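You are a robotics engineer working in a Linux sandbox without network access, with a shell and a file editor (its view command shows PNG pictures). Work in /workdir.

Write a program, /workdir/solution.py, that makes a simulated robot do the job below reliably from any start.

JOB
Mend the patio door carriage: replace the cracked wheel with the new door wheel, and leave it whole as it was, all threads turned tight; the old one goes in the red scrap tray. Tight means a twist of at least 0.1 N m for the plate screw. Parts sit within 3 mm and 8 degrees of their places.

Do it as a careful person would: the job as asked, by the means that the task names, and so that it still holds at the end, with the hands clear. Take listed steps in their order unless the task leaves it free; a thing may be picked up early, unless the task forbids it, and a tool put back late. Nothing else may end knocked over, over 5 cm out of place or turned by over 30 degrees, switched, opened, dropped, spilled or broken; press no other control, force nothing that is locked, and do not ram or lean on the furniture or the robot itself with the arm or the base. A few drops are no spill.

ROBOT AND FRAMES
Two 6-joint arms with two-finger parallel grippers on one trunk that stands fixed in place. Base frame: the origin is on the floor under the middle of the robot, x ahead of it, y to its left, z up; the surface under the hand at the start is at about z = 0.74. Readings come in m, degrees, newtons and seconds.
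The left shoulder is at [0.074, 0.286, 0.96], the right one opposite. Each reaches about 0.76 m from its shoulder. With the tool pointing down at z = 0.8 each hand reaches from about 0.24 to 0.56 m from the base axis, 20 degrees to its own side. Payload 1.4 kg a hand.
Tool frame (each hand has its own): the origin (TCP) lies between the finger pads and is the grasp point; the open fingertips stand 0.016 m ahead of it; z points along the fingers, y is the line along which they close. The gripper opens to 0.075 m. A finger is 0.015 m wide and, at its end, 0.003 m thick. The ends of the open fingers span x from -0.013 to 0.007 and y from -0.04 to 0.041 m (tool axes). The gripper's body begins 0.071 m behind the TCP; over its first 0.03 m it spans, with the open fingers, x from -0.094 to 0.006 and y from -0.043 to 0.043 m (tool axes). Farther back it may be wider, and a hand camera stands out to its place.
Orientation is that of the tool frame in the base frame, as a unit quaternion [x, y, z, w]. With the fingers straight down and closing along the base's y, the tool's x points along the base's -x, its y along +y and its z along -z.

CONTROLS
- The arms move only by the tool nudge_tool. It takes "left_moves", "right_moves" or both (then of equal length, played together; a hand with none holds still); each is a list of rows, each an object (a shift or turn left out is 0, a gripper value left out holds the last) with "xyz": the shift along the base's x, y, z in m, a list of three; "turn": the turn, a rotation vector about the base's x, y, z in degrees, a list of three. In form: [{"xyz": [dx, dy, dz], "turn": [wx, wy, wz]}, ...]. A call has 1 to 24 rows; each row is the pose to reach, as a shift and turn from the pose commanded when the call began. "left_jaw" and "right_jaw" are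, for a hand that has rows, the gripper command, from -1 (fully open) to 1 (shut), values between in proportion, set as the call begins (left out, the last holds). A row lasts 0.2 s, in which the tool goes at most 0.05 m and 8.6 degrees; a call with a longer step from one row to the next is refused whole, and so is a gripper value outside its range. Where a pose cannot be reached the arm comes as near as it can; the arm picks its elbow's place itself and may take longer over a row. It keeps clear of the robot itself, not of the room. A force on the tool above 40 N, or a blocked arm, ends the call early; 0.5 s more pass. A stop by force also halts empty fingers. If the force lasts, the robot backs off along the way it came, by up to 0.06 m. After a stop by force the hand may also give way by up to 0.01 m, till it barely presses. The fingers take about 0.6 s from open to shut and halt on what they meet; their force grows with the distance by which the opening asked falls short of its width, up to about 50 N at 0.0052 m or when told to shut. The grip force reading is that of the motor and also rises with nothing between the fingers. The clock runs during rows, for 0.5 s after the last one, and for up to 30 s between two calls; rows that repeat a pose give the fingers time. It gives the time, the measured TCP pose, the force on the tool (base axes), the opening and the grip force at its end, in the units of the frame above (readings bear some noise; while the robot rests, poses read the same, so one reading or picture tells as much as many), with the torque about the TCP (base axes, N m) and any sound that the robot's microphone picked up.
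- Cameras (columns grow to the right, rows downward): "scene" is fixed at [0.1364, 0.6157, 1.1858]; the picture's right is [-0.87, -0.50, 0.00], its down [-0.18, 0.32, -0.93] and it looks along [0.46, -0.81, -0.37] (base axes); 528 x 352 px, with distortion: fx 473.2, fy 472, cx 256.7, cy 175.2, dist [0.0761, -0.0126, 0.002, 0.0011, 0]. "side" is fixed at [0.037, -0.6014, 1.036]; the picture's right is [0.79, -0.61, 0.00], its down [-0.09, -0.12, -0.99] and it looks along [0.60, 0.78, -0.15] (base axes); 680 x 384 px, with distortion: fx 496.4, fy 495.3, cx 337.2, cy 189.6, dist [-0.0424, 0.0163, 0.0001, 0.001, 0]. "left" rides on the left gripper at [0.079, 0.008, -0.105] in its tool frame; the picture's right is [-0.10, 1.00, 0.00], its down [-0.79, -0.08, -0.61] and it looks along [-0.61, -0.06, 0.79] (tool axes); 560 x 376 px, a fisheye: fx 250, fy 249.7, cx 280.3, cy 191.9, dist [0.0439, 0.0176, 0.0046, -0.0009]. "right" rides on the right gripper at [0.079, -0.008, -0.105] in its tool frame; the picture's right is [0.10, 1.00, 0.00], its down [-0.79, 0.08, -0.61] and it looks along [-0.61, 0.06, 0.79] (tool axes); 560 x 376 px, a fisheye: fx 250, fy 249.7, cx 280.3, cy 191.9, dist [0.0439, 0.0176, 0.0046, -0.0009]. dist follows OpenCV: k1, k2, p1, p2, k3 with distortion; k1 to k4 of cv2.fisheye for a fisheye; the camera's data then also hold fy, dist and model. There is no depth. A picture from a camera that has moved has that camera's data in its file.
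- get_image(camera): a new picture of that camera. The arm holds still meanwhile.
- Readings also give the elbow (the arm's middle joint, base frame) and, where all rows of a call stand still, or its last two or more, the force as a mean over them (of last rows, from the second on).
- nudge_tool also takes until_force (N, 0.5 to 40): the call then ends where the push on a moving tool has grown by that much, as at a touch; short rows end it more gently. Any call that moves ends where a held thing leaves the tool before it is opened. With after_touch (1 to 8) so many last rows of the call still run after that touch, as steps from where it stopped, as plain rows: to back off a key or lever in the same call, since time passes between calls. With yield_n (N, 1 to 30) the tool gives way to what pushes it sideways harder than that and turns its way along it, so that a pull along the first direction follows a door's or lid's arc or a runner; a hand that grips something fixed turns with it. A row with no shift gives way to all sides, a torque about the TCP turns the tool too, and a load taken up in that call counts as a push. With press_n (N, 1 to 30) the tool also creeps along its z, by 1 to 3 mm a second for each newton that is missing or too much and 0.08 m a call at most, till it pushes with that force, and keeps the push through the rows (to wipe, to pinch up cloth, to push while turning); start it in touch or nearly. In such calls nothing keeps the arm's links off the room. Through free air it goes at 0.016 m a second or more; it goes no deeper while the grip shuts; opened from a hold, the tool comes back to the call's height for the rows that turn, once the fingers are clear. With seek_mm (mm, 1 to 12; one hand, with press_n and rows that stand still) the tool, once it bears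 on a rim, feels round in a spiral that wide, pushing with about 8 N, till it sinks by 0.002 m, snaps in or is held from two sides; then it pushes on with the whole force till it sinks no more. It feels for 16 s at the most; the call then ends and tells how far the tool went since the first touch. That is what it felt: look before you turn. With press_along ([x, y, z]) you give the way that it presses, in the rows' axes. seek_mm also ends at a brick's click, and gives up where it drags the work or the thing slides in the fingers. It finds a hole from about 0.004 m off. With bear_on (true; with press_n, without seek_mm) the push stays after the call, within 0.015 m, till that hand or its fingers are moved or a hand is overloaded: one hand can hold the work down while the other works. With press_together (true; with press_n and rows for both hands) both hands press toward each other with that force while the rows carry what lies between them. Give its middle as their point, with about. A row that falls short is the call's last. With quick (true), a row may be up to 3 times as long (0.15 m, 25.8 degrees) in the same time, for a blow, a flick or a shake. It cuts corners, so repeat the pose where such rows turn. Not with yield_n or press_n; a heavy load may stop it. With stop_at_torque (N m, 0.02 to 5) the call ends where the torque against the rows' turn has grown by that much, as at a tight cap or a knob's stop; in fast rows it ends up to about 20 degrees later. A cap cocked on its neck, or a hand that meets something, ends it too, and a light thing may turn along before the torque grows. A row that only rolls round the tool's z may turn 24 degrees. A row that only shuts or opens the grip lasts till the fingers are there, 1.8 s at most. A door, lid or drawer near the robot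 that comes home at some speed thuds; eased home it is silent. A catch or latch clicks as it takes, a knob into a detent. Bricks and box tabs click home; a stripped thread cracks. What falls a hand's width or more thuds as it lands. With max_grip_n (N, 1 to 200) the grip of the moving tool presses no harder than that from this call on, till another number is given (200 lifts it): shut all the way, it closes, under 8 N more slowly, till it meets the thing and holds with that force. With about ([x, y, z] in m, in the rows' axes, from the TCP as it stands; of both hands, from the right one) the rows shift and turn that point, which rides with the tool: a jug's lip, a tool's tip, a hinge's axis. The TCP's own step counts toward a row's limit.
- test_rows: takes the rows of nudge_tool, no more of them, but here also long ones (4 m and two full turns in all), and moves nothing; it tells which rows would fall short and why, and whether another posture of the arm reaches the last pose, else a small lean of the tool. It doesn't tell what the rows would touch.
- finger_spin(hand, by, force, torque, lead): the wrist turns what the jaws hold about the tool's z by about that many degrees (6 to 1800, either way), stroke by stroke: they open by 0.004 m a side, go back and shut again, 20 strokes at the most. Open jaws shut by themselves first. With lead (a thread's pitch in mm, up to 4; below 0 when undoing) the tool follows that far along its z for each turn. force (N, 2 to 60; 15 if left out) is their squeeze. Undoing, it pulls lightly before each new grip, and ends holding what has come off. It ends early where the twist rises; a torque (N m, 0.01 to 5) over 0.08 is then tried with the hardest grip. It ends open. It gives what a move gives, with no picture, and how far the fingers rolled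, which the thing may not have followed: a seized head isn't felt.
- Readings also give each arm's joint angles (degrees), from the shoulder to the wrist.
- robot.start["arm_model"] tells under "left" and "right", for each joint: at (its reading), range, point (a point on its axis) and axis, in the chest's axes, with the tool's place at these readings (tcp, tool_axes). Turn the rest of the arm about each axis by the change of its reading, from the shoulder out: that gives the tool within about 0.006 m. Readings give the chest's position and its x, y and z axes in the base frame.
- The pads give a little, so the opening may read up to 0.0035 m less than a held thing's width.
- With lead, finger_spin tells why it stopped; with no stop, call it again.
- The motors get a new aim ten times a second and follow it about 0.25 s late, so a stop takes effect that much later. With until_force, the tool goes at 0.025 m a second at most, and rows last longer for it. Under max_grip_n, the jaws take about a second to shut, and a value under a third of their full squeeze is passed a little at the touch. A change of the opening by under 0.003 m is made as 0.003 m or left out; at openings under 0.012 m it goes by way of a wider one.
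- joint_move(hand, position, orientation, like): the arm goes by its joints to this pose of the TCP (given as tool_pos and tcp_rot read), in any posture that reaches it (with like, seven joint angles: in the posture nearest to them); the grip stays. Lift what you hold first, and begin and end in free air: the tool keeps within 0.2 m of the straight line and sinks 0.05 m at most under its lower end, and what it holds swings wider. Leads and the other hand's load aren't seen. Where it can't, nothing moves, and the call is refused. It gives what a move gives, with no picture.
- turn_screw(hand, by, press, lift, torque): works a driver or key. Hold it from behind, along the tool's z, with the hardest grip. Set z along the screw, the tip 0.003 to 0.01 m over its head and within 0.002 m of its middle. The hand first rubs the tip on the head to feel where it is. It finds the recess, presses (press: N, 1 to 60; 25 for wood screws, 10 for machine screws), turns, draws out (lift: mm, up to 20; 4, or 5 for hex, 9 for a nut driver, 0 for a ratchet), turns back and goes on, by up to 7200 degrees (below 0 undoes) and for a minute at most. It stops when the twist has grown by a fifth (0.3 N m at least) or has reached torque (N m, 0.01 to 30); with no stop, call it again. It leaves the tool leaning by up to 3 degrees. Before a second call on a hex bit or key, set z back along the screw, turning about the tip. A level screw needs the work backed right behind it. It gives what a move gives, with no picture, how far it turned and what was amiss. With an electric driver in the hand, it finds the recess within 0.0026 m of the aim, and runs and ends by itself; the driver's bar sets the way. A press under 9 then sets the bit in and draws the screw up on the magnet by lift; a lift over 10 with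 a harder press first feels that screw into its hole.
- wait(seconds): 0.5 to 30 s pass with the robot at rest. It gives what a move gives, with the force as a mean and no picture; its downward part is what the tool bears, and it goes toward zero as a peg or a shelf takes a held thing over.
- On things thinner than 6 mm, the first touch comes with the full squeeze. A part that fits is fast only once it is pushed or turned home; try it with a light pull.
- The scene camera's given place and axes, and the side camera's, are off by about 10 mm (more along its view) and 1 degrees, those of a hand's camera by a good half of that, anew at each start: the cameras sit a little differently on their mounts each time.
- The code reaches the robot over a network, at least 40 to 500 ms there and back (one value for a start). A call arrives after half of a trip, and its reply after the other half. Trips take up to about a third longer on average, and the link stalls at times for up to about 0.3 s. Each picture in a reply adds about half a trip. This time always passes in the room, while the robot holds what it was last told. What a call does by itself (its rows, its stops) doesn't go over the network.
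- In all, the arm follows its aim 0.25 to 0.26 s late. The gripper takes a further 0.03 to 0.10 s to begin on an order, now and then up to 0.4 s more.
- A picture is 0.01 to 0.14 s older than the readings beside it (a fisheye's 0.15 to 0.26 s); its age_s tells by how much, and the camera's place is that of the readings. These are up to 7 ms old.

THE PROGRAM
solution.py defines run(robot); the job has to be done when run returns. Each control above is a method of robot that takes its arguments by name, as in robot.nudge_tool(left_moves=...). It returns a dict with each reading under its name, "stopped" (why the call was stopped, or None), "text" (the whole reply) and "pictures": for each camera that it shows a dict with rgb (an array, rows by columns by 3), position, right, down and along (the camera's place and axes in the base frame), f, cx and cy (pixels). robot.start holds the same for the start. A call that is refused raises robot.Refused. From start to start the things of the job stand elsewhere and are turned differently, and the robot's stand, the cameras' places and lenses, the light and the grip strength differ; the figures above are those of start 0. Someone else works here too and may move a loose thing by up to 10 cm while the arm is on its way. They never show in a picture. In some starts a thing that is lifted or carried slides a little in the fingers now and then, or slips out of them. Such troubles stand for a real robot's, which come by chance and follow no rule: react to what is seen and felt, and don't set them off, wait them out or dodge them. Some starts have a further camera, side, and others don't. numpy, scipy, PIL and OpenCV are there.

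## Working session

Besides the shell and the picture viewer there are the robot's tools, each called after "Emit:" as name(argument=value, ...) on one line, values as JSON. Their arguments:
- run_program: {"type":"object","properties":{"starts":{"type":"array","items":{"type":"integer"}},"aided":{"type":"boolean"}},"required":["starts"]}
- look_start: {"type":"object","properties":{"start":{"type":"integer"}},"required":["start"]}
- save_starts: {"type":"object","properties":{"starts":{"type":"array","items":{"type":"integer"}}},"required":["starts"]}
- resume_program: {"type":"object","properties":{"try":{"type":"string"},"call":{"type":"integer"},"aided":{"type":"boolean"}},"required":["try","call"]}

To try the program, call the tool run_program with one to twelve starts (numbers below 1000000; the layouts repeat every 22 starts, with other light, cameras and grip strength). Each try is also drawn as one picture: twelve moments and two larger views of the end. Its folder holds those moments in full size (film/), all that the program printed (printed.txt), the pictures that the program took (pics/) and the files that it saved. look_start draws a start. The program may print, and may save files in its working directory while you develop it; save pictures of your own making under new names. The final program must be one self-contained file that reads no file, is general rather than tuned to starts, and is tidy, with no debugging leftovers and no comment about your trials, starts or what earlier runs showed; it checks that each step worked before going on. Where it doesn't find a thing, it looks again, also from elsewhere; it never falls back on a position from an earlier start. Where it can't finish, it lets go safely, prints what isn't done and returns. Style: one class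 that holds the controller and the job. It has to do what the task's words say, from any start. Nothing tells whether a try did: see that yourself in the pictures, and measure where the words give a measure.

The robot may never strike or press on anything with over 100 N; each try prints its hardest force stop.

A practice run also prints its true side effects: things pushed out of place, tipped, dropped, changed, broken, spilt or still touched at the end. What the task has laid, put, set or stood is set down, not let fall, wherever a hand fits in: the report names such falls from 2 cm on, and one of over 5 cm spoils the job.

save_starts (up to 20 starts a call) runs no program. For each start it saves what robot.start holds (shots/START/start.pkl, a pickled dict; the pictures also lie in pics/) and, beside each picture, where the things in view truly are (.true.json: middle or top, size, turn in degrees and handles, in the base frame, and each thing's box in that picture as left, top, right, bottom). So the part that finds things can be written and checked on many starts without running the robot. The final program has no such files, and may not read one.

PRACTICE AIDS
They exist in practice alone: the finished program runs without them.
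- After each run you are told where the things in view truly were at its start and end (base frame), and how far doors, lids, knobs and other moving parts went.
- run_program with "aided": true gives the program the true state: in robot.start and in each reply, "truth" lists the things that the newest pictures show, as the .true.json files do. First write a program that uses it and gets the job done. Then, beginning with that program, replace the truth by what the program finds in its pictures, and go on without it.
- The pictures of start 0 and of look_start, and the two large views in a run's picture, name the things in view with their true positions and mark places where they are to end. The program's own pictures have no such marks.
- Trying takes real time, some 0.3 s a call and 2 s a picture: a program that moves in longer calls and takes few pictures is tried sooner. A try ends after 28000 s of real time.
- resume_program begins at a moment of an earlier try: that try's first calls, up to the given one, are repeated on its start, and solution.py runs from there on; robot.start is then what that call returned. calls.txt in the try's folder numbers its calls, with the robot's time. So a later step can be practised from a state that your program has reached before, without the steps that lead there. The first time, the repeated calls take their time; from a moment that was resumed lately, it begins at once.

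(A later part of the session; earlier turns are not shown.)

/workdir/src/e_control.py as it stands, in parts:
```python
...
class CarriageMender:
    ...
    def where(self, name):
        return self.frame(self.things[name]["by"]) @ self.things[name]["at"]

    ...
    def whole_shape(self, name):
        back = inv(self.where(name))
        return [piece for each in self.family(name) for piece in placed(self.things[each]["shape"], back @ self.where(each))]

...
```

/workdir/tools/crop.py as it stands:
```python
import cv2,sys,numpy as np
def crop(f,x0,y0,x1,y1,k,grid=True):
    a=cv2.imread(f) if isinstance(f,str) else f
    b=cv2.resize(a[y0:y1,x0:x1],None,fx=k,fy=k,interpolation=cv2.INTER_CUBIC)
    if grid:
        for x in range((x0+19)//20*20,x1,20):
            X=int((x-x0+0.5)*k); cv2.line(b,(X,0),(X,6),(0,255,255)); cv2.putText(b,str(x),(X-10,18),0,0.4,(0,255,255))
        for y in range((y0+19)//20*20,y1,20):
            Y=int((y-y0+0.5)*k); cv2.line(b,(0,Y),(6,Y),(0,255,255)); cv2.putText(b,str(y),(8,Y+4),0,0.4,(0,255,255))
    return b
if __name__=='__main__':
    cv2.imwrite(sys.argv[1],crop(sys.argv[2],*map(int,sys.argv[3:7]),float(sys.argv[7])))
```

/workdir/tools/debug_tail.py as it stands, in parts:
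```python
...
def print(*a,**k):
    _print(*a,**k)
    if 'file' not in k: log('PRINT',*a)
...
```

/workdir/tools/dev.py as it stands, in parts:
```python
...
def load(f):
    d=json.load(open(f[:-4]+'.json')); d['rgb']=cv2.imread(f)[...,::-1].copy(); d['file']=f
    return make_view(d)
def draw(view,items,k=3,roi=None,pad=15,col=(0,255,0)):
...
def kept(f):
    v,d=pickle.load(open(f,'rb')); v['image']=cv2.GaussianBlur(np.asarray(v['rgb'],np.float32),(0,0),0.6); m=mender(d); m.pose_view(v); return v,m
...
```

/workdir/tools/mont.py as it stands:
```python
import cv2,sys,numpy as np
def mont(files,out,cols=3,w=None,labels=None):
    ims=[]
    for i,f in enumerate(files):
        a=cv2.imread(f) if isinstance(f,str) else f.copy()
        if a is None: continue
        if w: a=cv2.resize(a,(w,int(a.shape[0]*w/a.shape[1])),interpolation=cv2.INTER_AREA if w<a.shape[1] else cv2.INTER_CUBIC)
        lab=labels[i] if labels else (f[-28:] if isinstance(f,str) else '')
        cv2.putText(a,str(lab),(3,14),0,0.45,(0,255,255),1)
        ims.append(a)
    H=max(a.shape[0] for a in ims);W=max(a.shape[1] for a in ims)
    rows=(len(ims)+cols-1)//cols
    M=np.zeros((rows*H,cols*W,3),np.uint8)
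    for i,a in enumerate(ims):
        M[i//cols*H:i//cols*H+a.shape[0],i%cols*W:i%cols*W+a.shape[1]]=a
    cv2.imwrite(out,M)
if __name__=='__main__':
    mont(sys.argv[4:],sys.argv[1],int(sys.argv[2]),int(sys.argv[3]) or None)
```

```bash
cd /workdir; head -c 29000 src/f_job.py
```

```text
    # ------------------------------------------------------------ getting to know the bench

    def calibrate(self, hand, poses):
        """Learns how the arm differs from its readings by looking at the carriage from several sides."""
        for _ in self.lookouts(hand):
            view = self.snap(hand)
            seems = self.spot([view], "stand")
            if seems is not None and hand == "right":
                self.put("stand", upright(seems, BENCH), None)
            if seems is not None and self.sight(view, "stand", near=seems):
                break
        else:
            raise Unfinished("the carriage is nowhere to be seen")
        views = [view]
        for xyz, yaw, pitch in poses:
            goal = self.where("stand") @ hand_pose(xyz, yaw * DEG, pitch * DEG)
            self.travel(hand, self.within_reach(hand, goal))
            views.append(self.look(hand))
        return views

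    def survey(self):
        """Finds the carriage and the other things, and sets both arms right."""
        for hand in HANDS:
            view = make_view(self.robot.start["pictures"][hand])
            for _ in self.lookouts(hand) if not self.find_seat(view, hand) else ():
                if self.find_seat(self.snap(hand), hand):
                    break
        far = standing((2, 0, 0))
        self.add("stand", far)
        self.add("body", np.eye(4), "stand")
        self.add("plate", pose((0, 0, PLATE_SEAT)), "body")
        for pin, wheel, spacer in zip(PINS, ("good wheel", "cracked wheel"), ("other spacer", "spacer")):
            self.add(wheel, pose((*pin, WHEEL_SEAT)), "body")
            self.add(spacer, pose((*pin, SPACER_SEAT)), "body")
        views = self.calibrate("right", [((-0.17, -0.03, 0.29), 0, 0), ((-0.05, 0.04, 0.27), 30, 25)])
        for name in ("block", "tray", "new wheel", "leaflet"):
            self.add(name, far)
        self.add("driver", pose((0, 0, BLOCK_FLOOR)), "block")
        for name in ("block", "tray", "new wheel"):
            self.find(name, views=views)
        seems = self.spot(views, "leaflet")
        if seems is not None:
            self.put("leaflet", upright(seems, BENCH), None)
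        grid = bench_grid(0, 0.01)
        for view in views:
            self.pose_view(view)
            self.bare |= in_sight(view, grid) & (colours(view, grid)["grey"] > 0.5)
        for xyz, yaw, pitch in (((-0.05, -0.02, 0.12), 40, 10), ((-0.06, -0.02, 0.13), -10, 35)):
            self.travel("right", self.where("stand") @ hand_pose(xyz, yaw * DEG, pitch * DEG))
            view = self.look("right")
        self.tell_wheels(view)
        self.calibrate("left", [((-0.1, 0.12, 0.16), -45, 55)])

    def tell_wheels(self, view):
        """The cracked wheel has yellowed. Notes which of the two pins it is on."""
        rim = circle(0, 0, 0.013, 0.0215, 60)["edges"][:, :3]
        rim = rim[rim[:, 0] < -0.012]
        good, cracked = (colours(view, apply(self.where(name), rim))["yellow"].mean()
                         for name in ("good wheel", "cracked wheel"))
        log("yellow", good, cracked)
        if good > cracked:
            for a, b in (("good wheel", "cracked wheel"), ("other spacer", "spacer")):
                self.things[a]["at"], self.things[b]["at"] = self.things[b]["at"], self.things[a]["at"]
        self.pin = self.things["cracked wheel"]["at"][:2, 3]

    def free_spots(self, name, near):
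        """Bare places on the bench with room for a thing and the fingers round it, the nearest first."""
        grid, out = bench_grid(0, 0.01), []
        points = outer_points(KINDS[name]["shape"])
        places = grid[8:36:2, 10:-10:2].reshape(-1, 3)
        for xyz in places[np.argsort(norm(places[:, :2] - near[:2]))]:
            at = standing(xyz, heading(self.where("stand")))
            covered = apply(at, points)
            cells = np.round((covered[:, :2] - grid[0, 0, :2]) / 0.01).astype(int).clip(0, np.array(self.bare.shape) - 1)
            if (self.bare[tuple(cells.T)].mean() > 0.9 and all(norm(xyz - each[:3, 3]) > 0.03 for each in out)
                    and all(distance(covered, thing["shape"], self.where(each)).min() > 0.035
                            for each, thing in self.things.items() if each != name)):
                out.append(at)
            if len(out) == 12:
                break
        return out

    # ------------------------------------------------------------ carrying flat things

    def reach_for(self, hand, name, at, grip, margin=MM):
        """The thing's pose at a place, turned, if it is round, so that the hand has room to grip it; or None."""
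        away = at[:3, 3] - self.arms[hand]["points"][0]
        easiest = heading(self.where("stand")) if at[2, 3] > BENCH + 0.01 else np.arctan2(away[1], away[0])
        turns = np.array(sorted(range(-70, 71, 10), key=abs)) * DEG
        for yaw in [heading(at)] if name == "plate" else easiest + turns:
            goal = standing(at[:3, 3], yaw) @ grip
            if self.clearance(hand, raised(goal, 0.006), KINDS[name]["width"] + 0.016, name) > margin:
                room = self.room(hand, goal, raised(goal, 0.05))
                if room > 2:
                    return standing(at[:3, 3], yaw)
                if room < -25:
                    break
        return None

    def plan(self, name, ways, targets):
        """The best of the ways to hold a thing with which it can be both taken and brought to one of the targets."""
        for margin in (5 * MM, MM):
            for hand, pitch in ways:
                places = (self.reach_for(hand, name, at, pinch(name, pitch), margin) for at in [self.where(name)] + targets)
                if next(places) is not None and any(place is not None for place in places):
                    return hand, pitch
        return None

    def best_place(self, hand, name, targets, grip):
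        """The first of the targets at which the hand has ample room, or else just enough."""
        places = (self.reach_for(hand, name, at, grip, margin) for margin in (5 * MM, MM) for at in targets)
        return next((place for place in places if place is not None), None)

    def take(self, name, hand, pitch):
        kind, grip, seated = KINDS[name], pinch(name, pitch), self.things[name]["by"] == "body"
        self.make_way(hand)
        self.grip(hand, kind["width"] + 0.016)
        for height in (0.05, 0.024, None):
            place = self.best_place(hand, name, [self.where(name)], grip)
            if place is None:
                raise Trouble(f"there is no room to grip the {name}")
            if height:
                self.travel(hand, raised(place @ grip, height), exactly=True)
                view = self.look(hand)
                if seated:
                    self.find_body(view)
                elif not self.sight(view, name, ON_BENCH):
                    raise Trouble(f"the {name} is not where it was", name)
        goal = place @ grip
        self.align(hand, raised(goal, 0.022), (0, 0, 0.016), 1.2 * MM)
        self.sink(hand, goal)
        log_truth(self, "at the " + name, fmt(gap(self.tool(hand), goal)))
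        if abs(self.grip(hand, 0, kind["squeeze"]) - kind["width"]) > 3.5 * MM:
            self.grip(hand, kind["width"] + 0.016)
            raise Trouble(f"the fingers missed the {name}", None if seated else name)
        self.put(name, place, hand)
        self.things[name]["at"][1, 3] = 0
        self.things[name]["way"] = hand, pitch
        rise = BENCH + PIN_TOP + 0.015 - place[2, 3] if seated else 0.025
        self.move(hand, goal, raised(goal, rise), stride=0.007, load=kind["weight"])
        log_truth(self, "lifted " + name, fmt(gap(self.tool(hand), raised(goal, rise))))
        if not self.find_held(self.look(hand)):
            print(f"The {name} is felt in the hand, but hard to see.")

    def carry(self, name, ways, targets):
        """Takes a thing up. Returns the hand, and a target that it can bring the thing to.

        Where no one grip will do for both ends, the thing is laid down in front of the robot and taken anew.
        """
        middle = np.array([0.39, 0.02])
        for _ in range(2):
            if self.things[name]["by"] not in HANDS:
                way = self.plan(name, ways, targets) or self.plan(name, ALL_WAYS, self.free_spots(name, middle))
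                log("plan", name, way)
                if way is None:
                    raise Unfinished(f"the {name} is out of reach")
                self.take(name, *way)
            hand, pitch = self.things[name]["way"]
            place = self.best_place(hand, name, targets if (hand, pitch) in ways else [], pinch(name, pitch))
            if place is not None:
                return hand, place
            self.lay_aside(name, middle)
        raise Unfinished(f"the {name} can't be brought to its place")

    def lay(self, hand, place, on=None):
        """Sets down what the hand holds, on the bench or in the tray, and sees that it lies there."""
        name = self.held(hand)
        self.travel(hand, raised(place, 0.04) @ inv(self.things[name]["at"]), exactly=True)
        view = self.look(hand)
        self.find_held(view)
        if on:
            inside = inv(self.where(on)) @ place
            if not self.sight(view, on, ON_BENCH):
                raise Trouble(f"the {on} is not where it was", on)
            place = self.where(on) @ inside
        goal = place @ inv(self.things[name]["at"])
        self.align(hand, raised(goal, 0.035), within=2.5 * MM)
        self.sink(hand, goal, 0.008)
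        self.move(hand, raised(goal, -0.002), load=0.0)
        log_truth(self, "laid " + name, fmt(gap(self.tool(hand), goal)))
        self.release(hand, on)
        self.put(name, upright(self.where(name), place[2, 3]), on)
        self.move(hand, raised(goal, 0.05), stride=0.012)
        if not self.sight(self.look(hand), name, ON_BENCH):
            raise Trouble(f"the {name} doesn't lie where it was put", name)

    def lay_aside(self, name, near):
        """Lays a thing on a free spot of the bench."""
        spots = self.free_spots(name, near)
        if self.things[name]["by"] not in HANDS:
            way = self.plan(name, FINE_WAYS, spots)
            if way is None:
                raise Unfinished(f"there is no place to lay the {name}")
            self.take(name, *way)
        hand, pitch = self.things[name]["way"]
        place = self.best_place(hand, name, spots, pinch(name, pitch))
        if place is None:
            raise Unfinished(f"there is no place to lay the {name}")
        self.lay(hand, place)

    def take_off(self, name, offset):
        """Takes a part off the carriage and lays it near this place in the carriage's frame."""
        if self.things[name]["by"] is not None:
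            self.lay_aside(name, apply(self.where("stand"), offset))

    def scrap(self, name):
        places = [self.where("tray") @ pose((0, y, TRAY_FLOOR)) for y in (0, -0.015, 0.015)]
        self.lay(*self.carry(name, ALL_WAYS, places), on="tray")

    def slip_on(self, name, seat_height):
        """Slips a part over its pin, or the plate over both, and sees that it sits on its seat."""
        seat = pose((*((0, 0) if name == "plate" else self.pin), seat_height))
        hand, place = self.carry(name, FINE_WAYS, [self.where("body") @ seat])
        turn, weight = heading(place) - heading(self.where("body")), KINDS[name]["weight"]

        def goal(height, aside=(0, 0)):
            return self.where("body") @ standing((*(seat[:2, 3] + aside), height), turn) @ inv(self.things[name]["at"])

        def height():
            return (inv(self.where("body")) @ self.where(name))[2, 3]

        self.travel(hand, goal(PIN_TOP + 0.022), exactly=True)
        for hover in (0.012, 0.005):
            view = self.look(hand)
            self.find_body(view)
            if not self.find_held(view):
                raise Trouble(f"the {name} can't be made out in the hand")
            self.align(hand, goal(PIN_TOP + hover), self.things[name]["at"][:3, 3], hover / 6)
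        log_truth(self, "over the pin")
        for count, aside in enumerate(SEARCH):
            self.move(hand, goal(PIN_TOP - 0.003, aside), stride=0.003, load=weight - min(0.4 * count, 0.8), wiggle=0.6)
            log_truth(self, "seeking")
            if height() < PIN_TOP - 0.0025:
                break
        else:
            raise Trouble(f"the {name} doesn't find the pin")
        for push, wiggle in ((1.5, 0), (3, 0.3), (6, 0.4), (12, 0.4)):
            self.move(hand, goal(seat_height), stride=0.005, load=weight - push, wiggle=wiggle)
            log_truth(self, "pushed", self.state[hand + "_wrist_force"])
            if height() < seat_height + 0.7 * MM:
                break
        if height() > seat_height + 2.5 * MM:
            raise Trouble(f"the {name} doesn't go down over the pin")
        self.move(hand, goal(seat_height), load=0.0)
        above = raised(goal(seat_height), 0.06)
        self.release(hand, "body", 0.012)
        self.things[name]["at"] = seat
        self.move(hand, above, stride=0.008)
        view = self.look(hand)
        self.find_body(view)
        seen = self.refine(view, name, spread(1.0, 1.0))
        miss = gap(self.things[name]["at"], seat)
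        log_truth(self, "seated " + name, fmt(miss))
        if not seen or norm(miss[:3]) > 2 * MM:
            raise Trouble(f"the {name} doesn't sit on its seat", None if seen else name)
        self.things[name]["at"] = seat

    # ------------------------------------------------------------ the driver

    def over_screw(self, index, height, grip):
        """The tool's pose for the driver's tip at this height over a screw, turned the way the arm reaches it."""
        away = apply(self.where("body"), (*SCREWS[index], 0)) - self.arms["right"]["points"][0]
        return standing(apply(self.where("body"), (*SCREWS[index], height)), 0.8 * np.arctan2(away[1], away[0])) @ grip

    def driver_pitch(self):
        """The least pitch of the grip at which the arm reaches both the block and the screws."""
        for pitch in np.arange(28, 51, 2) * DEG:
            grip = hand_pose(DRIVER_GRIP, 0, pitch)
            goals = [raised(self.where("driver") @ grip, height) for height in (0, BLOCK_TOP)]
            if self.room("right", *goals, *(self.over_screw(index, 0.07, grip) for index in (0, 1))) > 1:
                return pitch
        raise Unfinished("the driver is out of reach")

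    def take_driver(self):
        if self.held("right") == "driver":
            return
        self.make_way("right")
        self.grip("right", OPEN)
        grip = hand_pose(DRIVER_GRIP, 0, self.driver_pitch())
        for back in ((-0.11, 0, 0.03), (-0.055, 0, 0.02)):
            self.travel("right", self.where("driver") @ pose(back) @ grip, exactly=True)
            view = self.look("right")
            if not self.sight(view, "block", ON_BENCH):
                raise Trouble("the block is not where it was", "block")
            if not self.refine(view, "driver", spread((1, 1, 0.3), (0.7, 0.7, 3)), widen=(1, 3)):
                raise Trouble("the driver can't be made out")
        goal = self.where("driver") @ grip
        self.settle("right", goal, wiggle=0.6)
        if abs(self.grip("right", 0) - KINDS["driver"]["width"]) > 3 * MM:
            self.grip("right", OPEN)
            self.move("right", goal @ pose((0, 0, -0.06)))
            raise Trouble("the fingers missed the driver", "block")
        self.put("driver", self.where("driver"), "right")
        here = self.tool("right")
        self.move("right", here, self.within_reach("right", raised(here, BLOCK_TOP + 0.006)), stride=0.012,
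                  load=KINDS["driver"]["weight"])
        log_truth(self, "lifted driver")

    def stow_driver(self):
        def goal(height):
            return self.where("block") @ pose((0, 0, height)) @ inv(self.things["driver"]["at"])

        for back in (0.07, 0.02):
            self.travel("right", self.within_reach("right", self.where("block") @ pose((-back, 0, BLOCK_TOP + 0.018))
                                                   @ inv(self.things["driver"]["at"])), exactly=True)
            view = self.look("right")
            self.find_held(view)
            if not self.sight(view, "block", ON_BENCH) and back > 0.05:
                raise Trouble("the block is not where it was", "block")
        self.align("right", goal(BLOCK_TOP + 0.006), self.things["driver"]["at"][:3, 3], 1.2 * MM)
        self.move("right", goal(BLOCK_TOP - 0.012), stride=0.006)
        log_truth(self, "into the block", fmt(gap(self.tool("right"), goal(BLOCK_TOP - 0.012))))
        if self.where("driver")[2, 3] > BENCH + BLOCK_TOP - 0.005:
            raise Trouble("the driver doesn't go into its hole")
        self.move("right", goal(BLOCK_FLOOR + 0.002), stride=0.012)
        self.move("right", goal(BLOCK_FLOOR), load=0.0)
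        here = self.tool("right")
        self.release("right", "block", OPEN)
        self.things["driver"]["at"] = standing((0, 0, BLOCK_FLOOR), heading(self.things["driver"]["at"]))
        self.move("right", here @ pose((0, 0, -0.035)), self.where("block") @ pose((-0.09, 0, 0.04)) @ inv(self.where("block")) @ here)
        log_truth(self, "stowed")

    def bar_shows(self, view):
        """Which way the bar is set, by the coloured end that stands far out; 0 if neither does."""
        ends = [apply(self.where("driver"), [(side * x, 0.004, 0.1025) for x in (0.0235, 0.025, 0.0265)]) for side in (-1, 1)]
        red, green = (colours(view, end)[colour].mean() for end, colour in zip(ends, ("red", "green")))
        log("bar", red, green)
        return 0 if abs(red - green) < 0.3 else UNDO if green > red else TIGHTEN

    def set_bar(self, way):
        """The left hand squeezes the driver's bar over: red end in to undo, green end in to tighten."""
        shown = standing((0.43, -0.03, 1.03), 20 * DEG) @ pose(rotvec=(25 * DEG, 0, 0)) @ pose((0, 0, -DRIVER_GRIP[2]))
        self.travel("right", shown @ inv(self.things["driver"]["at"]), exactly=True)
        self.find_held(self.snap("right"))
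        self.grip("left", OPEN)
        self.move("left", self.where("driver") @ bar_pinch(way, 0.13))
        try:
            for force in (6, 15, 30, None):
                self.settle("left", self.where("driver") @ bar_pinch(way, 0.05))
                view = self.snap("left")
                if not self.sight(view, "driver"):
                    raise Trouble("the left hand can't make out the driver")
                if self.bar_shows(view) == way:
                    return
                if force:
                    self.align("left", self.where("driver") @ bar_pinch(way, 0.045), within=1.5 * MM)
                    self.move("left", self.where("driver") @ bar_pinch(way, 0), stride=0.01)
                    log_truth(self, "at the bar")
                    self.grip("left", 0, force)
                    log_truth(self, "pinched", self.width("left"))
                    self.grip("left", OPEN)
                    self.move("left", self.where("driver") @ bar_pinch(way, 0.04), stride=0.015)
            raise Trouble("the bar doesn't go over")
        finally:
            self.move("left", self.where("driver") @ bar_pinch(way, 0.13))
            self.make_way("right")

    def side_pose(self, point):
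        """A pose from which the left hand's camera sees the driver from the side, with its tip at this point."""
        for away in (0.11, 0.15, 0.2, 0.25, 0.3, 0.35):
            for yaw in (-75, -62, -50):
                goal = standing((*point[:2], 0.9), yaw * DEG) @ hand_pose((-away, 0, 0), 0, 55 * DEG)
                if self.room("left", goal) > 2:
                    return goal
        raise Unfinished("the left hand can't get a view of the driver")

    def bit_goal(self, index, height, back=0.0, turn=0.0):
        """The tool's pose for the bit at this height over where it sits in a tight screw."""
        grip = standing((-back, 0, 0), turn) @ inv(self.things["driver"]["at"])
        return self.over_screw(index, HEAD_TOP - RECESS + height, grip)

    def bit(self, index):
        """How far the bit is from where it sits in a tight screw."""
        return (inv(self.where("body")) @ self.where("driver"))[:3, 3] - (*SCREWS[index], HEAD_TOP - RECESS)

    def set_bit(self, index):
        """Sets the bit lightly in a screw's recess."""
        rise = self.screw_rise[index]
        for back, height in ((0.06, 0.028), (0.0, 0.015)):
            self.travel("right", self.bit_goal(index, rise + height, back), exactly=True)
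            view = self.look("right")
            self.find_body(view)
            if not self.find_held(view):
                raise Trouble("the driver can't be made out in the hand")
        self.align("right", self.bit_goal(index, rise + 0.0065), self.things["driver"]["at"][:3, 3], 0.8 * MM)
        log_truth(self, "over the screw")
        self.move("right", self.bit_goal(index, rise - 0.0005), stride=0.003)
        log_truth(self, "down")
        self.move("right", self.bit_goal(index, rise), load=KINDS["driver"]["weight"] - 2.5)
        log_truth(self, "set in")
        if norm(self.bit(index)[:2]) > 2.7 * MM:
            raise Trouble("the bit missed the recess")

    def draw_bit(self, index, way):
        """Takes the bit out of a screw. After tightening it is wedged till the twist is taken off it."""
        height = self.bit(index)[2]
        for turn in (4, 2, 6, 0, 8) if way == TIGHTEN else (0,):
            self.move("right", self.bit_goal(index, height, turn=turn * DEG), load=KINDS["driver"]["weight"] - 1)
            self.move("right", self.bit_goal(index, height + 0.008, turn=turn * DEG), stride=0.004,
                      load=KINDS["driver"]["weight"], wiggle=0.5 if way == TIGHTEN else 0)
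            log_truth(self, "drawn", turn, self.state["right_torque"], self.state["right_wrist_force"])
            if self.bit(index)[2] > height + 0.004:
                break
        self.move("right", self.bit_goal(index, height + 0.028), stride=0.008)

    def turn_screw(self, index, way):
        """Presses on a screw, which makes the driver run, till the screw is out of its thread or the clutch trips."""
        self.set_bit(index)
        self.move("right", self.bit_goal(index, THREAD / 2), load=KINDS["driver"]["weight"] - 14)
        track, tripped, steady = [], False, False
        while len(track) < 20 and not tripped and not steady:
            track.append(self.bit(index))
            log_truth(self, "running", self.state["right_torque"], self.state["right_wrist_force"])
            tripped = way == TIGHTEN and "click" in self.state["text"]
            steady = len(track) > 5 and np.ptp(track[-4 if way == UNDO else -6:], axis=0).max() < 0.6 * MM
            if norm((track[-1] - track[0])[:2]) > 2.5 * MM:
                break
            self.pause(0.5)
        twist_held = self.state["right_torque"][2]
        self.move("right", self.bit_goal(index, track[-1][2] + 0.001), load=KINDS["driver"]["weight"] - 2)
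        end, gone = self.bit(index), track[-1][2] - track[0][2]
        log_truth(self, "eased", np.round(end / MM, 1), round(gone / MM, 1), tripped, steady, twist_held)
        self.draw_bit(index, way)
        log_truth(self, "off the screw")
        if way == UNDO and steady and max(gone, end[2]) > 1.8 * MM:
            self.screw_rise[index] = THREAD
        elif way == TIGHTEN and (tripped or twist_held > 0.15) and (gone < -1.8 * MM or end[2] < 1.2 * MM):
            self.screw_rise[index] = 0.0
        else:
            self.screw_rise[index] = np.clip(self.screw_rise[index] + gone, 0, THREAD)
            raise Trouble("the screw didn't go all the way")

    # ------------------------------------------------------------ the job

    def back_off(self):
        """Lifts both hands off the work."""
        for hand in HANDS:
            name, here = self.held(hand), self.tool(hand)
            self.load[hand] = KINDS[name]["weight"] if name else 0.0
            if (self.where(name) if name else here)[2, 3] < BENCH + 0.09:
                self.move(hand, here, self.within_reach(hand, raised(here, 0.04)), stride=0.01)

    def attempt(self, step, *arguments):
        trouble = None
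        for _ in range(5):
            try:
                if trouble:
                    self.back_off()
                    if trouble.lost:
                        self.find(trouble.lost, "left" if self.held("left") else "right")
                return step(*arguments)
            except Trouble as error:
                print(f"Trying again: {error}.")
                trouble = Trouble(str(error), error.lost)
        raise Unfinished(str(trouble))

    def steps(self):
        def drive(way):
            return [("take the driver", self.take_driver), ("set the driver's bar", self.set_bar, way),
                    ("turn the first screw", self.turn_screw, 0, way), ("turn the second screw", self.turn_screw, 1, way),
                    ("put the driver back", self.stow_driver)]

        return [*drive(UNDO),
                ("take the plate off", self.take_off, "plate", (-0.12, -0.02, 0)),
                ("take the spacer off", self.take_off, "spacer", (-0.1, 0.13, 0)),
                ("scrap the cracked wheel", self.scrap, "cracked wheel"),
                ("fit the new wheel", self.slip_on, "new wheel", WHEEL_SEAT),
                ("fit the spacer", self.slip_on, "spacer", SPACER_SEAT),
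                ("fit the plate", self.slip_on, "plate", PLATE_SEAT),
                *drive(TIGHTEN)]
```

Emit:
run_program(starts=[3,4,5,6,9,17], aided=true)

```text
start 3: the program ran to its end; ended at 133 s after 47 calls; force stops 0; side effects: bog block power is still touched; picture: runs/027_start3/film.png
truly, at the start (base frame, m): door wheel middle [0.582, 0.0, 0.748], turned -44.0 degrees; door wheel middle [0.484, -0.14, 0.764], turned -90.0 degrees; side plate middle [0.49, -0.1, 0.788], turned -90.0 degrees; plate screw middle [0.49, -0.006, 0.782], turned -90.0 degrees; plate screw middle [0.49, -0.194, 0.782], turned -90.0 degrees; cracked wheel middle [0.484, -0.06, 0.764], turned -90.0 degrees; red scrap tray top [0.509, 0.137, 0.744], turned 22.0 degrees; carriage body middle [0.49, -0.1, 0.767], turned -90.0 degrees; electric cross screwdriver middle [0.63, -0.349, 0.899], turned -68.0 degrees; scrap tray middle [0.509, 0.137, 0.754], turned -68.0 degrees; way bar (green end pushed in: it drives in; red: o middle [0.626, -0.35, 0.848], slid to 0.005 (shut -0.005, open 0.005); electric cross screwdriver shaft middle [0.631, -0.348, 0.795], turned to -0.0 degrees (shut 0.0, open 360.0); tool block middle [0.631, -0.348, 0.775], turned -68.0 degrees
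truly, at the end (base frame, m): door wheel middle [0.582, 0.0, 0.748], turned -44.0 degrees; door wheel middle [0.484, -0.14, 0.764], turned -90.0 degrees; side plate middle [0.49, -0.1, 0.788], turned -90.0 degrees; plate screw middle [0.49, -0.006, 0.782], turned -90.0 degrees; plate screw middle [0.49, -0.194, 0.782], turned -90.0 degrees; cracked wheel middle [0.484, -0.06, 0.764], turned -90.0 degrees; red scrap tray top [0.509, 0.137, 0.744], turned 22.0 degrees; electric cross screwdriver middle [0.608, -0.346, 0.981], turned -68.0 degrees; way bar (green end pushed in: it drives in; red: o middle [0.602, -0.348, 0.931], slid to 0.005 (shut -0.005, open 0.005); electric cross screwdriver shaft middle [0.605, -0.347, 0.877], turned to 0.0 degrees (shut 0.0, open 360.0); carriage body middle [0.49, -0.1, 0.767], turned -90.0 degrees; tool block middle [0.629, -0.348, 0.775], turned -68.0 degrees; leaflet middle [0.821, -0.148, 0.873], turned -83.0 degrees; scrap tray middle [0.509, 0.137, 0.754], turned -68.0 degrees
truly, parts that move: way bar (green end pushed in: it drives in; red: o slides from -5 (shut) to 5 (open) mm: 5 at the start, 5 to 5 on the way, 5 at the end; electric cross screwdriver shaft turns from 0 (shut) to 360 (open) degrees: -0 at the start, -0 to -0 on the way, 0 at the end

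start 4: the program ran to its end; ended at 142 s after 48 calls; force stops 0; side effects: bog block power is still touched; picture: runs/027_start4/film.png
truly, at the start (base frame, m): door wheel middle [0.69, -0.207, 0.748], turned 79.0 degrees; door wheel middle [0.534, -0.24, 0.764], turned -90.0 degrees; side plate middle [0.54, -0.2, 0.788], turned -90.0 degrees; plate screw middle [0.54, -0.106, 0.782], turned -90.0 degrees; plate screw middle [0.54, -0.294, 0.782], turned -90.0 degrees; cracked wheel middle [0.534, -0.16, 0.764], turned -90.0 degrees; red scrap tray top [0.659, 0.032, 0.744], turned -18.0 degrees; electric cross screwdriver middle [0.556, -0.42, 0.899], turned -76.0 degrees; way bar (green end pushed in: it drives in; red: o middle [0.552, -0.421, 0.848], slid to 0.005 (shut -0.005, open 0.005); carriage body middle [0.54, -0.2, 0.767], turned -90.0 degrees; electric cross screwdriver shaft middle [0.557, -0.419, 0.795], turned to -0.0 degrees (shut 0.0, open 360.0); tool block middle [0.557, -0.419, 0.775], turned -76.0 degrees; scrap tray middle [0.659, 0.032, 0.754], turned -108.0 degrees
truly, at the end (base frame, m): door wheel middle [0.69, -0.207, 0.748], turned 79.0 degrees; door wheel middle [0.534, -0.24, 0.764], turned -90.0 degrees; side plate middle [0.54, -0.2, 0.788], turned -90.0 degrees; plate screw middle [0.54, -0.106, 0.782], turned -90.0 degrees; plate screw middle [0.54, -0.294, 0.782], turned -90.0 degrees; cracked wheel middle [0.534, -0.16, 0.764], turned -90.0 degrees; red scrap tray top [0.659, 0.032, 0.744], turned -18.0 degrees; electric cross screwdriver middle [0.556, -0.42, 0.984], turned -75.0 degrees; way bar (green end pushed in: it drives in; red: o middle [0.552, -0.421, 0.933], slid to 0.005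 (shut -0.005, open 0.005); electric cross screwdriver shaft middle [0.557, -0.42, 0.88], turned to 0.0 degrees (shut 0.0, open 360.0); carriage body middle [0.54, -0.2, 0.767], turned -90.0 degrees; tool block middle [0.557, -0.419, 0.775], turned -76.0 degrees; scrap tray middle [0.659, 0.032, 0.754], turned -108.0 degrees; leaflet middle [0.863, -0.112, 0.873], turned -95.0 degrees
truly, parts that move: way bar (green end pushed in: it drives in; red: o slides from -5 (shut) to 5 (open) mm: 5 at the start, 5 to 5 on the way, 5 at the end; electric cross screwdriver shaft turns from 0 (shut) to 360 (open) degrees: -0 at the start, -0 to -0 on the way, 0 at the end

start 5: the program ran to its end; ended at 129 s after 48 calls; force stops 0; side effects: bog block power is still touched; picture: runs/027_start5/film.png
truly, at the start (base frame, m): door wheel middle [0.348, -0.027, 0.748], turned 151.0 degrees; door wheel middle [0.484, -0.09, 0.764], turned -90.0 degrees; side plate middle [0.49, -0.05, 0.788], turned -90.0 degrees; plate screw middle [0.49, 0.044, 0.782], turned -90.0 degrees; plate screw middle [0.49, -0.144, 0.782], turned -90.0 degrees; cracked wheel middle [0.484, -0.01, 0.764], turned -90.0 degrees; red scrap tray top [0.566, 0.166, 0.744], turned 27.0 degrees; electric cross screwdriver middle [0.512, -0.284, 0.899], turned -63.0 degrees; way bar (green end pushed in: it drives in; red: o middle [0.508, -0.286, 0.848], slid to 0.005 (shut -0.005, open 0.005); carriage body middle [0.49, -0.05, 0.767], turned -90.0 degrees; electric cross screwdriver shaft middle [0.513, -0.284, 0.795], turned to -0.0 degrees (shut 0.0, open 360.0); tool block middle [0.513, -0.284, 0.775], turned -63.0 degrees; scrap tray middle [0.566, 0.166,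 0.754], turned -63.0 degrees
truly, at the end (base frame, m): door wheel middle [0.348, -0.027, 0.748], turned 151.0 degrees; door wheel middle [0.484, -0.09, 0.764], turned -90.0 degrees; side plate middle [0.49, -0.05, 0.788], turned -90.0 degrees; plate screw middle [0.49, 0.044, 0.782], turned -90.0 degrees; plate screw middle [0.49, -0.144, 0.782], turned -90.0 degrees; cracked wheel middle [0.484, -0.01, 0.764], turned -90.0 degrees; red scrap tray top [0.566, 0.166, 0.744], turned 27.0 degrees; electric cross screwdriver middle [0.513, -0.285, 0.981], turned -63.0 degrees; way bar (green end pushed in: it drives in; red: o middle [0.509, -0.287, 0.93], slid to 0.005 (shut -0.005, open 0.005); electric cross screwdriver shaft middle [0.514, -0.284, 0.877], turned to 0.0 degrees (shut 0.0, open 360.0); tool block middle [0.513, -0.284, 0.775], turned -63.0 degrees; carriage body middle [0.49, -0.05, 0.767], turned -90.0 degrees; leaflet middle [0.812, -0.099, 0.873], turned -82.0 degrees; scrap tray middle [0.566, 0.166, 0.754], turned -63.0 degrees
truly, parts that move: way bar (green end pushed in: it drives in; red: o slides from -5 (shut) to 5 (open) mm: 5 at the start, 5 to 5 on the way, 5 at the end; electric cross screwdriver shaft turns from 0 (shut) to 360 (open) degrees: -0 at the start, -0 to -0 on the way, 0 at the end

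start 6: the program ran to its end; ended at 127 s after 48 calls; force stops 0; side effects: bog block power is still touched; picture: runs/027_start6/film.png
truly, at the start (base frame, m): door wheel middle [0.647, -0.001, 0.748], turned -128.0 degrees; door wheel middle [0.484, -0.09, 0.764], turned -90.0 degrees; side plate middle [0.49, -0.05, 0.788], turned -90.0 degrees; plate screw middle [0.49, 0.044, 0.782], turned -90.0 degrees; plate screw middle [0.49, -0.144, 0.782], turned -90.0 degrees; cracked wheel middle [0.484, -0.01, 0.764], turned -90.0 degrees; red scrap tray top [0.418, 0.17, 0.744], turned -156.0 degrees; electric cross screwdriver middle [0.515, -0.268, 0.899], turned -89.0 degrees; way bar (green end pushed in: it drives in; red: o middle [0.51, -0.268, 0.848], slid to 0.005 (shut -0.005, open 0.005); scrap tray middle [0.418, 0.17, 0.754], turned 114.0 degrees; carriage body middle [0.49, -0.05, 0.767], turned -90.0 degrees; electric cross screwdriver shaft middle [0.515, -0.268, 0.795], turned to -0.0 degrees (shut 0.0, open 360.0); tool block middle [0.516, -0.268, 0.775], turned -89.0 degrees
truly, at the end (base frame, m): door wheel middle [0.647, -0.001, 0.748], turned -128.0 degrees; door wheel middle [0.484, -0.09, 0.764], turned -90.0 degrees; side plate middle [0.49, -0.05, 0.788], turned -90.0 degrees; plate screw middle [0.49, 0.044, 0.782], turned -90.0 degrees; plate screw middle [0.49, -0.144, 0.782], turned -90.0 degrees; cracked wheel middle [0.484, -0.01, 0.764], turned -90.0 degrees; red scrap tray top [0.418, 0.17, 0.744], turned -156.0 degrees; electric cross screwdriver middle [0.516, -0.269, 0.984], turned -89.0 degrees; way bar (green end pushed in: it drives in; red: o middle [0.511, -0.269, 0.933], slid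 to 0.005 (shut -0.005, open 0.005); electric cross screwdriver shaft middle [0.517, -0.269, 0.88], turned to 0.0 degrees (shut 0.0, open 360.0); tool block middle [0.516, -0.268, 0.775], turned -89.0 degrees; carriage body middle [0.49, -0.05, 0.767], turned -90.0 degrees; leaflet middle [0.833, -0.076, 0.873], turned -78.0 degrees; scrap tray middle [0.418, 0.17, 0.754], turned 114.0 degrees
truly, parts that move: way bar (green end pushed in: it drives in; red: o slides from -5 (shut) to 5 (open) mm: 5 at the start, 5 to 5 on the way, 5 at the end; electric cross screwdriver shaft turns from 0 (shut) to 360 (open) degrees: -0 at the start, -0 to -0 on the way, 0 at the end

start 9: the program ran to its end; ended at 127 s after 46 calls; force stops 0; side effects: bog block power is still touched; picture: runs/027_start9/film.png
truly, at the start (base frame, m): door wheel middle [0.386, -0.076, 0.748], turned 27.0 degrees; door wheel middle [0.484, -0.14, 0.764], turned -90.0 degrees; side plate middle [0.49, -0.1, 0.788], turned -90.0 degrees; plate screw middle [0.49, -0.006, 0.782], turned -90.0 degrees; plate screw middle [0.49, -0.194, 0.782], turned -90.0 degrees; cracked wheel middle [0.484, -0.06, 0.764], turned -90.0 degrees; red scrap tray top [0.381, 0.106, 0.744], turned -120.0 degrees; electric cross screwdriver middle [0.491, -0.375, 0.899], turned -70.0 degrees; scrap tray middle [0.381, 0.106, 0.754], turned 150.0 degrees; way bar (green end pushed in: it drives in; red: o middle [0.487, -0.377, 0.848], slid to 0.005 (shut -0.005, open 0.005); electric cross screwdriver shaft middle [0.492, -0.375, 0.795], turned to -0.0 degrees (shut 0.0, open 360.0); tool block middle [0.492, -0.375, 0.775], turned -70.0 degrees; carriage body middle [0.49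, -0.1, 0.767], turned -90.0 degrees; leaflet middle [0.726, -0.198, 0.873], turned -110.0 degrees
truly, at the end (base frame, m): door wheel middle [0.386, -0.076, 0.748], turned 27.0 degrees; door wheel middle [0.484, -0.14, 0.764], turned -90.0 degrees; side plate middle [0.49, -0.1, 0.788], turned -90.0 degrees; plate screw middle [0.49, -0.006, 0.782], turned -90.0 degrees; plate screw middle [0.49, -0.194, 0.782], turned -90.0 degrees; cracked wheel middle [0.484, -0.06, 0.764], turned -90.0 degrees; red scrap tray top [0.381, 0.106, 0.744], turned -120.0 degrees; electric cross screwdriver middle [0.49, -0.375, 0.982], turned -69.0 degrees; way bar (green end pushed in: it drives in; red: o middle [0.486, -0.376, 0.931], slid to 0.005 (shut -0.005, open 0.005); electric cross screwdriver shaft middle [0.492, -0.374, 0.878], turned to 0.0 degrees (shut 0.0, open 360.0); carriage body middle [0.49, -0.1, 0.767], turned -90.0 degrees; tool block middle [0.491, -0.375, 0.775], turned -70.0 degrees; leaflet middle [0.726, -0.198, 0.873], turned -110.0 degrees; scrap tray middle [0.381, 0.106, 0.754], turned 150.0 degrees
truly, parts that move: way bar (green end pushed in: it drives in; red: o slides from -5 (shut) to 5 (open) mm: 5 at the start, 5 to 5 on the way, 5 at the end; electric cross screwdriver shaft turns from 0 (shut) to 360 (open) degrees: -0 at the start, -0 to -0 on the way, 0 at the end

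start 17: the program ran to its end; ended at 131 s after 49 calls; force stops 0; side effects: bog block power is still touched; bog block power does not stay where it was left; picture: runs/027_start17/film.png
truly, at the start (base frame, m): door wheel middle [0.457, -0.181, 0.748], turned -127.0 degrees; door wheel middle [0.534, -0.24, 0.764], turned -90.0 degrees; side plate middle [0.54, -0.2, 0.788], turned -90.0 degrees; plate screw middle [0.54, -0.106, 0.782], turned -90.0 degrees; plate screw middle [0.54, -0.294, 0.782], turned -90.0 degrees; cracked wheel middle [0.534, -0.16, 0.764], turned -90.0 degrees; red scrap tray top [0.493, 0.01, 0.744], turned 129.0 degrees; scrap tray middle [0.493, 0.01, 0.754], turned 39.0 degrees; carriage body middle [0.54, -0.2, 0.767], turned -90.0 degrees; electric cross screwdriver middle [0.648, -0.413, 0.899], turned -72.0 degrees; way bar (green end pushed in: it drives in; red: o middle [0.644, -0.415, 0.848], slid to 0.005 (shut -0.005, open 0.005); electric cross screwdriver shaft middle [0.649, -0.413, 0.795], turned to -0.0 degrees (shut 0.0, open 360.0); tool block middle [0.649, -0.413, 0.775], turned -72.0 degrees
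truly, at the end (base frame, m): door wheel middle [0.457, -0.181, 0.748], turned -127.0 degrees; spacer ring middle [0.534, -0.16, 0.775], turned -90.0 degrees; door wheel middle [0.534, -0.24, 0.764], turned -90.0 degrees; side plate middle [0.54, -0.2, 0.788], turned -90.0 degrees; plate screw middle [0.54, -0.106, 0.782], turned -90.0 degrees; plate screw middle [0.54, -0.294, 0.782], turned -90.0 degrees; cracked wheel middle [0.534, -0.16, 0.764], turned -90.0 degrees; red scrap tray top [0.493, 0.01, 0.744], turned 129.0 degrees; electric cross screwdriver middle [0.638, -0.412, 0.983], turned -72.0 degrees; way bar (green end pushed in: it drives in; red: o middle [0.634, -0.414, 0.932], slid to 0.005 (shut -0.005, open 0.005); electric cross screwdriver shaft middle [0.639, -0.413, 0.879], turned to 0.0 degrees (shut 0.0, open 360.0); carriage body middle [0.54, -0.2, 0.767], turned -90.0 degrees; tool block middle [0.65, -0.413, 0.775], turned -72.0 degrees; scrap tray middle [0.493, 0.01, 0.754], turned 39.0 degrees; leaflet middle [0.865, -0.134, 0.873], turned -88.0 degrees
truly, parts that move: way bar (green end pushed in: it drives in; red: o slides from -5 (shut) to 5 (open) mm: 5 at the start, 5 to 5 on the way, 5 at the end; electric cross screwdriver shaft turns from 0 (shut) to 360 (open) degrees: -0 at the start, -0 to -0 on the way, 0 at the end
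```

```bash
cd /workdir; cat tools/dev.py; cat tools/show.sh; cat tools/sum.py; ls runs | tail -12
```

```text
import sys,glob,json,pickle,time,os
_fs=sorted(glob.glob('/workdir/src/[a-y]_*.py'))
exec(''.join(open(f).read() for f in _fs))
np.set_printoptions(precision=4,suppress=True,linewidth=170)
sys.path.insert(0,'/workdir/tools')
from mont import mont
from crop import crop
def load(f):
    d=json.load(open(f[:-4]+'.json')); d['rgb']=cv2.imread(f)[...,::-1].copy(); d['file']=f
    return make_view(d)
def draw(view,items,k=3,roi=None,pad=15,col=(0,255,0)):
    pts=[project(view,apply(at,visible_edges(view,sh,at)[0])) for sh,at in items]
    allp=np.vstack(pts+[np.zeros((0,2))])
    H,W=view['rgb'].shape[:2]
    if roi is None:
        roi=(0,0,W,H) if not len(allp) else (int(max(0,allp[:,0].min()-pad)),int(max(0,allp[:,1].min()-pad)),int(min(W,allp[:,0].max()+pad)),int(min(H,allp[:,1].max()+pad)))
    if k>20: k=min(k/(roi[2]-roi[0]),0.75*k/(roi[3]-roi[1]))
    b=crop(np.ascontiguousarray(view['rgb'][...,::-1]),*roi,k)
    for i,p in enumerate(pts):
        for u in p:
            cv2.circle(b,tuple(np.round(((u-roi[:2]+0.5)*k-0.5)*16).astype(int).tolist()),16,[col,(255,0,255),(0,255,255),(255,255,0)][i%4],-1,cv2.LINE_AA,4)
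    return b
def fmt(g): return np.round(np.r_[g[:3]/MM,g[3:]/DEG],2)
def bundle(make,D,views,ats,free,iters=6,doubt=None,reach=2,shared=False,quiet=False):
    """refine dims D[free] and per-view (or shared) poses"""
    D=dict(D); ats=[a.copy() for a in ats]
    nv=1 if shared else len(views)
    P=np.linalg.inv(spread(20,10) if doubt is None else doubt)
    for it in range(iters):
        sh=make(D); shs=[make({**D,k:D[k]+1e-7}) for k in free]
        n=len(free)+6*nv; H=np.zeros((n,n)); g=np.zeros(n); res=[]
        for i,(v,at) in enumerate(zip(views,ats)):
            j=0 if shared else i
            eye=v['pose'][:3,3]; le=apply(inv(at),eye)
            E=edge_points(sh,le); pts=apply(at,E[:,:3]); keep=in_sight(v,pts)&~hidden(eye,pts,sh,at)
            if keep.sum()<3: continue
            pts=pts[keep]; u=project(v,pts); t=unit(project(v,pts+1e-5*E[keep,3:]@at[:3,:3].T)-u); nn=t[:,::-1]*(1,-1)
            off,w=find_edges(v,u,nn,reach); w=w/(1+(off/(0.4*reach))**2)**2
            J=np.zeros((len(u),n))
            for a,s2 in enumerate(shs):
                E2=edge_points(s2,le)
                if len(E2)==len(E): J[:,a]=((project(v,apply(at,E2[keep,:3]))-u)*nn).sum(1)/1e-7
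            for a in range(6):
                J[:,len(free)+6*j+a]=((project(v,apply(twist(1e-6*np.eye(6)[a],at[:3,3]),pts))-u)*nn).sum(1)/1e-6
            H+=J.T@(J*w[:,None]); g+=J.T@(w*off); res.append((w*off**2).sum()/w.sum())
        for j in range(nv): H[len(free)+6*j:len(free)+6*j+6,len(free)+6*j:len(free)+6*j+6]+=P
        H[np.arange(len(free)),np.arange(len(free))]+=1/.005**2
        x=np.linalg.solve(H,g)
        for a,k in enumerate(free): D[k]+=x[a]
        for i in range(len(views)):
            j=0 if shared else i
            ats[i]=moved(ats[i],x[len(free)+6*j:len(free)+6*j+6])
    sd=np.sqrt(np.diag(np.linalg.inv(H)))
    if not quiet: print('rms',round(float(np.sqrt(np.mean(res))),3),' '.join(f'{k}={D[k]*1000:.2f}({sd[a]*1000:.2f})' for a,k in enumerate(free)))
    return D,ats
def layout(s):
    th={}
    for k in (s,s+22,s-22):
        for f in glob.glob(f'/workdir/shots/{k}/pics/*.true.json'):
            for t in json.load(open(f))['things']:
                n=t['name']
                if n=='door wheel' and t['centre'][2]<0.755: n='new'
                th[n]=t
    return th
def mender(d):
    m=CarriageMender.__new__(CarriageMender); m.__dict__.update(d); m.things={n:dict(KINDS[n],**t) for n,t in m.things.items()}; return m
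def kept(f):
    v,d=pickle.load(open(f,'rb')); v['image']=cv2.GaussianBlur(np.asarray(v['rgb'],np.float32),(0,0),0.6); m=mender(d); m.pose_view(v); return v,m
def ck(f): return mender(pickle.load(open(f,'rb'))[1])
def log(*a): print(*a)
def log_view(*a): pass
#!/bin/bash
# usage: show.sh run [from-step] [keep-regex for truth]: compact log
python3 - "$@" <<'EOP'
import sys,re,os
run=sys.argv[1]; step=sys.argv[2] if len(sys.argv)>2 else None; keep=sys.argv[3] if len(sys.argv)>3 else None
import glob
f=glob.glob(f'/workdir/runs/{run}*/log.txt')[0]
on=step is None
out=[]
for l in open(f):
    l=l.rstrip()
    if l.startswith(f'##### {step} '): on=True
    if not on or re.match(r'snap|travel|body',l): continue
    if l.startswith('      T '):
        if keep: out[-1]+='  T '+' | '.join(p for p in l[8:].split(' | ') if re.search(keep,p))
        continue
    out.append(re.sub(r'^ +',' ',l))
for l in out: print(l[:int(os.environ.get('W',240))])
EOP
import sys,re,glob
for r in sys.argv[1:]:
    for f in sorted(glob.glob(f'/workdir/runs/{r}*/log.txt')):
        L=open(f).read().split('\n'); step=''; out=[]; last=''
        for l in L:
            if l.startswith('#####'): step=l.split()[1]
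            if l.startswith('=== checkpoint'): last=l[15:]
            if l.startswith('PRINT'): out.append(f'[{step}] '+l[6:].replace('Trying again: ','')[:90])
            if 'Unfinished' in l and ':' in l and 'raise' not in l or 'Error' in l: out.append('!! '+l[:150])
            if 'stopped in' in l and 'play' in l or 'out of reach' in l and 'play' in l: out.append(f'[{step}] ~'+l.split('0.0')[0].split()[1]+' '+re.search(r'(stopped in|out of reach).*',l)[0][:60])
            if l.startswith('>> seated plate'): out.append('plate '+l[15:52])
            if l.startswith('      T ') and prev.startswith('>> seated plate'): out[-1]+=' '+' '.join(p[8:] for p in l[8:].split(' | ') if 'screw' in p)
            prev=l
        print(f.split('/')[-2],'last ck',last); 
        for o in out: print('    ',o)
026_start1
026_start2
026_start3
026_start4
026_start5
026_start6
027_start17
027_start3
027_start4
027_start5
027_start6
027_start9
```

```bash
cd /workdir; cat > /tmp/a.py <<'EOP'
exec(open('/workdir/tools/dev.py').read())
for s in (3,4,5,6,9,17):
    d=f'runs/027_start{s}'
    out=pickle.load(open(d+'/out.pkl','rb'))
    print(s,[(t,n) for t,n,_ in out])
    if s==4:
        for t in out[1][2]: print(t)
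    ims=[]
    for tag,n,T in out:
        v,m=kept(f'{d}/v_{n}.pkl')
        ims.append(cv2.resize(draw(v,[(m.things['driver']['shape'],m.where('driver')),(m.whole_shape('stand'),m.where('stand'))],k=1,roi=(0,0,560,376)),None,fx=1,fy=1))
    cv2.imwrite(f'view/e11_{s}.png',np.vstack([np.hstack([ims[0],ims[1]]),np.hstack([ims[3],ims[4]]),np.hstack([ims[6],ims[7]])]))
EOP
python3 /tmp/a.py
```

```text
3 [('R0', 28), ('L0', 31), ('R0', 32), ('R1', 35), ('L1', 38), ('R1', 39), ('Rb', 43), ('Lb', 47)]
4 [('R0', 27), ('L0', 31), ('R0', 32), ('R1', 36), ('L1', 39), ('R1', 40), ('Rb', 44), ('Lb', 48)]
{'name': 'door wheel', 'centre': [0.69, -0.207, 0.748], 'size': [0.044, 0.042, 0.016], 'yaw': 79.0, 'tilt': 0, 'foot_top_z': [0.74, 0.756]}
{'name': 'door wheel', 'centre': [0.534, -0.24, 0.764], 'size': [0.044, 0.042, 0.016], 'yaw': -90.0, 'tilt': 0, 'foot_top_z': [0.756, 0.772]}
{'name': 'side plate', 'centre': [0.54, -0.2, 0.788], 'size': [0.21, 0.046, 0.018], 'yaw': -90.0, 'tilt': 0, 'foot_top_z': [0.779, 0.797]}
{'name': 'plate screw', 'centre': [0.54, -0.106, 0.782], 'size': [0.011, 0.011, 0.016], 'yaw': -90.0, 'tilt': 0, 'foot_top_z': [0.774, 0.79]}
{'name': 'plate screw', 'centre': [0.54, -0.294, 0.782], 'size': [0.011, 0.011, 0.016], 'yaw': -90.0, 'tilt': 0, 'foot_top_z': [0.774, 0.79]}
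{'name': 'cracked wheel', 'centre': [0.534, -0.16, 0.764], 'size': [0.044, 0.042, 0.016], 'yaw': -90.0, 'tilt': 0, 'foot_top_z': [0.756, 0.772]}
{'name': 'red scrap tray', 'top': [0.659, 0.032, 0.744], 'size': [0.084, 0.108], 'yaw': -18.0}
{'name': 'electric cross screwdriver', 'centre': [0.539, -0.294, 0.955], 'size': [0.042, 0.042, 0.134], 'yaw': -89.0, 'tilt': 0, 'foot_top_z': [0.888, 1.023]}
{'name': 'way bar (green end pushed in: it drives in; red: o', 'centre': [0.535, -0.295, 0.905], 'moves': 'slides', 'axis': [-1.0, -0.02, -0.01], 'now': 0.005, 'shut_open': [-0.005, 0.005]}
{'name': 'electric cross screwdriver shaft', 'centre': [0.54, -0.295, 0.851], 'moves': 'turns', 'axis': [-0.01, 0.0, 1.0], 'pivot': [0.541, -0.295, 0.802], 'now': 0.0, 'shut_open': [0.0, 360.0]}
{'name': 'carriage body', 'centre': [0.54, -0.2, 0.767], 'size': [0.21, 0.046, 0.037], 'yaw': -90.0, 'tilt': 0, 'foot_top_z': [0.748, 0.785]}
{'name': 'tool block', 'centre': [0.557, -0.419, 0.775], 'size': [0.105, 0.07, 0.07], 'yaw': -76.0, 'tilt': 0, 'foot_top_z': [0.74, 0.81]}
{'name': 'scrap tray', 'centre': [0.659, 0.032, 0.754], 'size': [0.12, 0.096, 0.028], 'yaw': -108.0, 'tilt': 0, 'foot_top_z': [0.74, 0.768]}
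{'name': 'leaflet', 'centre': [0.863, -0.112, 0.873], 'size': [0.42, 0.193, 0.265], 'yaw': -95.0, 'tilt': 0, 'foot_top_z': [0.74, 1.005]}
5 [('R0', 29), ('L0', 32), ('R0', 33), ('R1', 36), ('L1', 39), ('R1', 40), ('Rb', 44), ('Lb', 48)]
6 [('R0', 29), ('L0', 32), ('R0', 33), ('R1', 36), ('L1', 39), ('R1', 40), ('Rb', 44), ('Lb', 48)]
9 [('R0', 27), ('L0', 30), ('R0', 31), ('R1', 34), ('L1', 37), ('R1', 38), ('Rb', 42), ('Lb', 46)]
17 [('R0', 28), ('L0', 32), ('R0', 33), ('R1', 37), ('L1', 40), ('R1', 41), ('Rb', 45), ('Lb', 49)]
```

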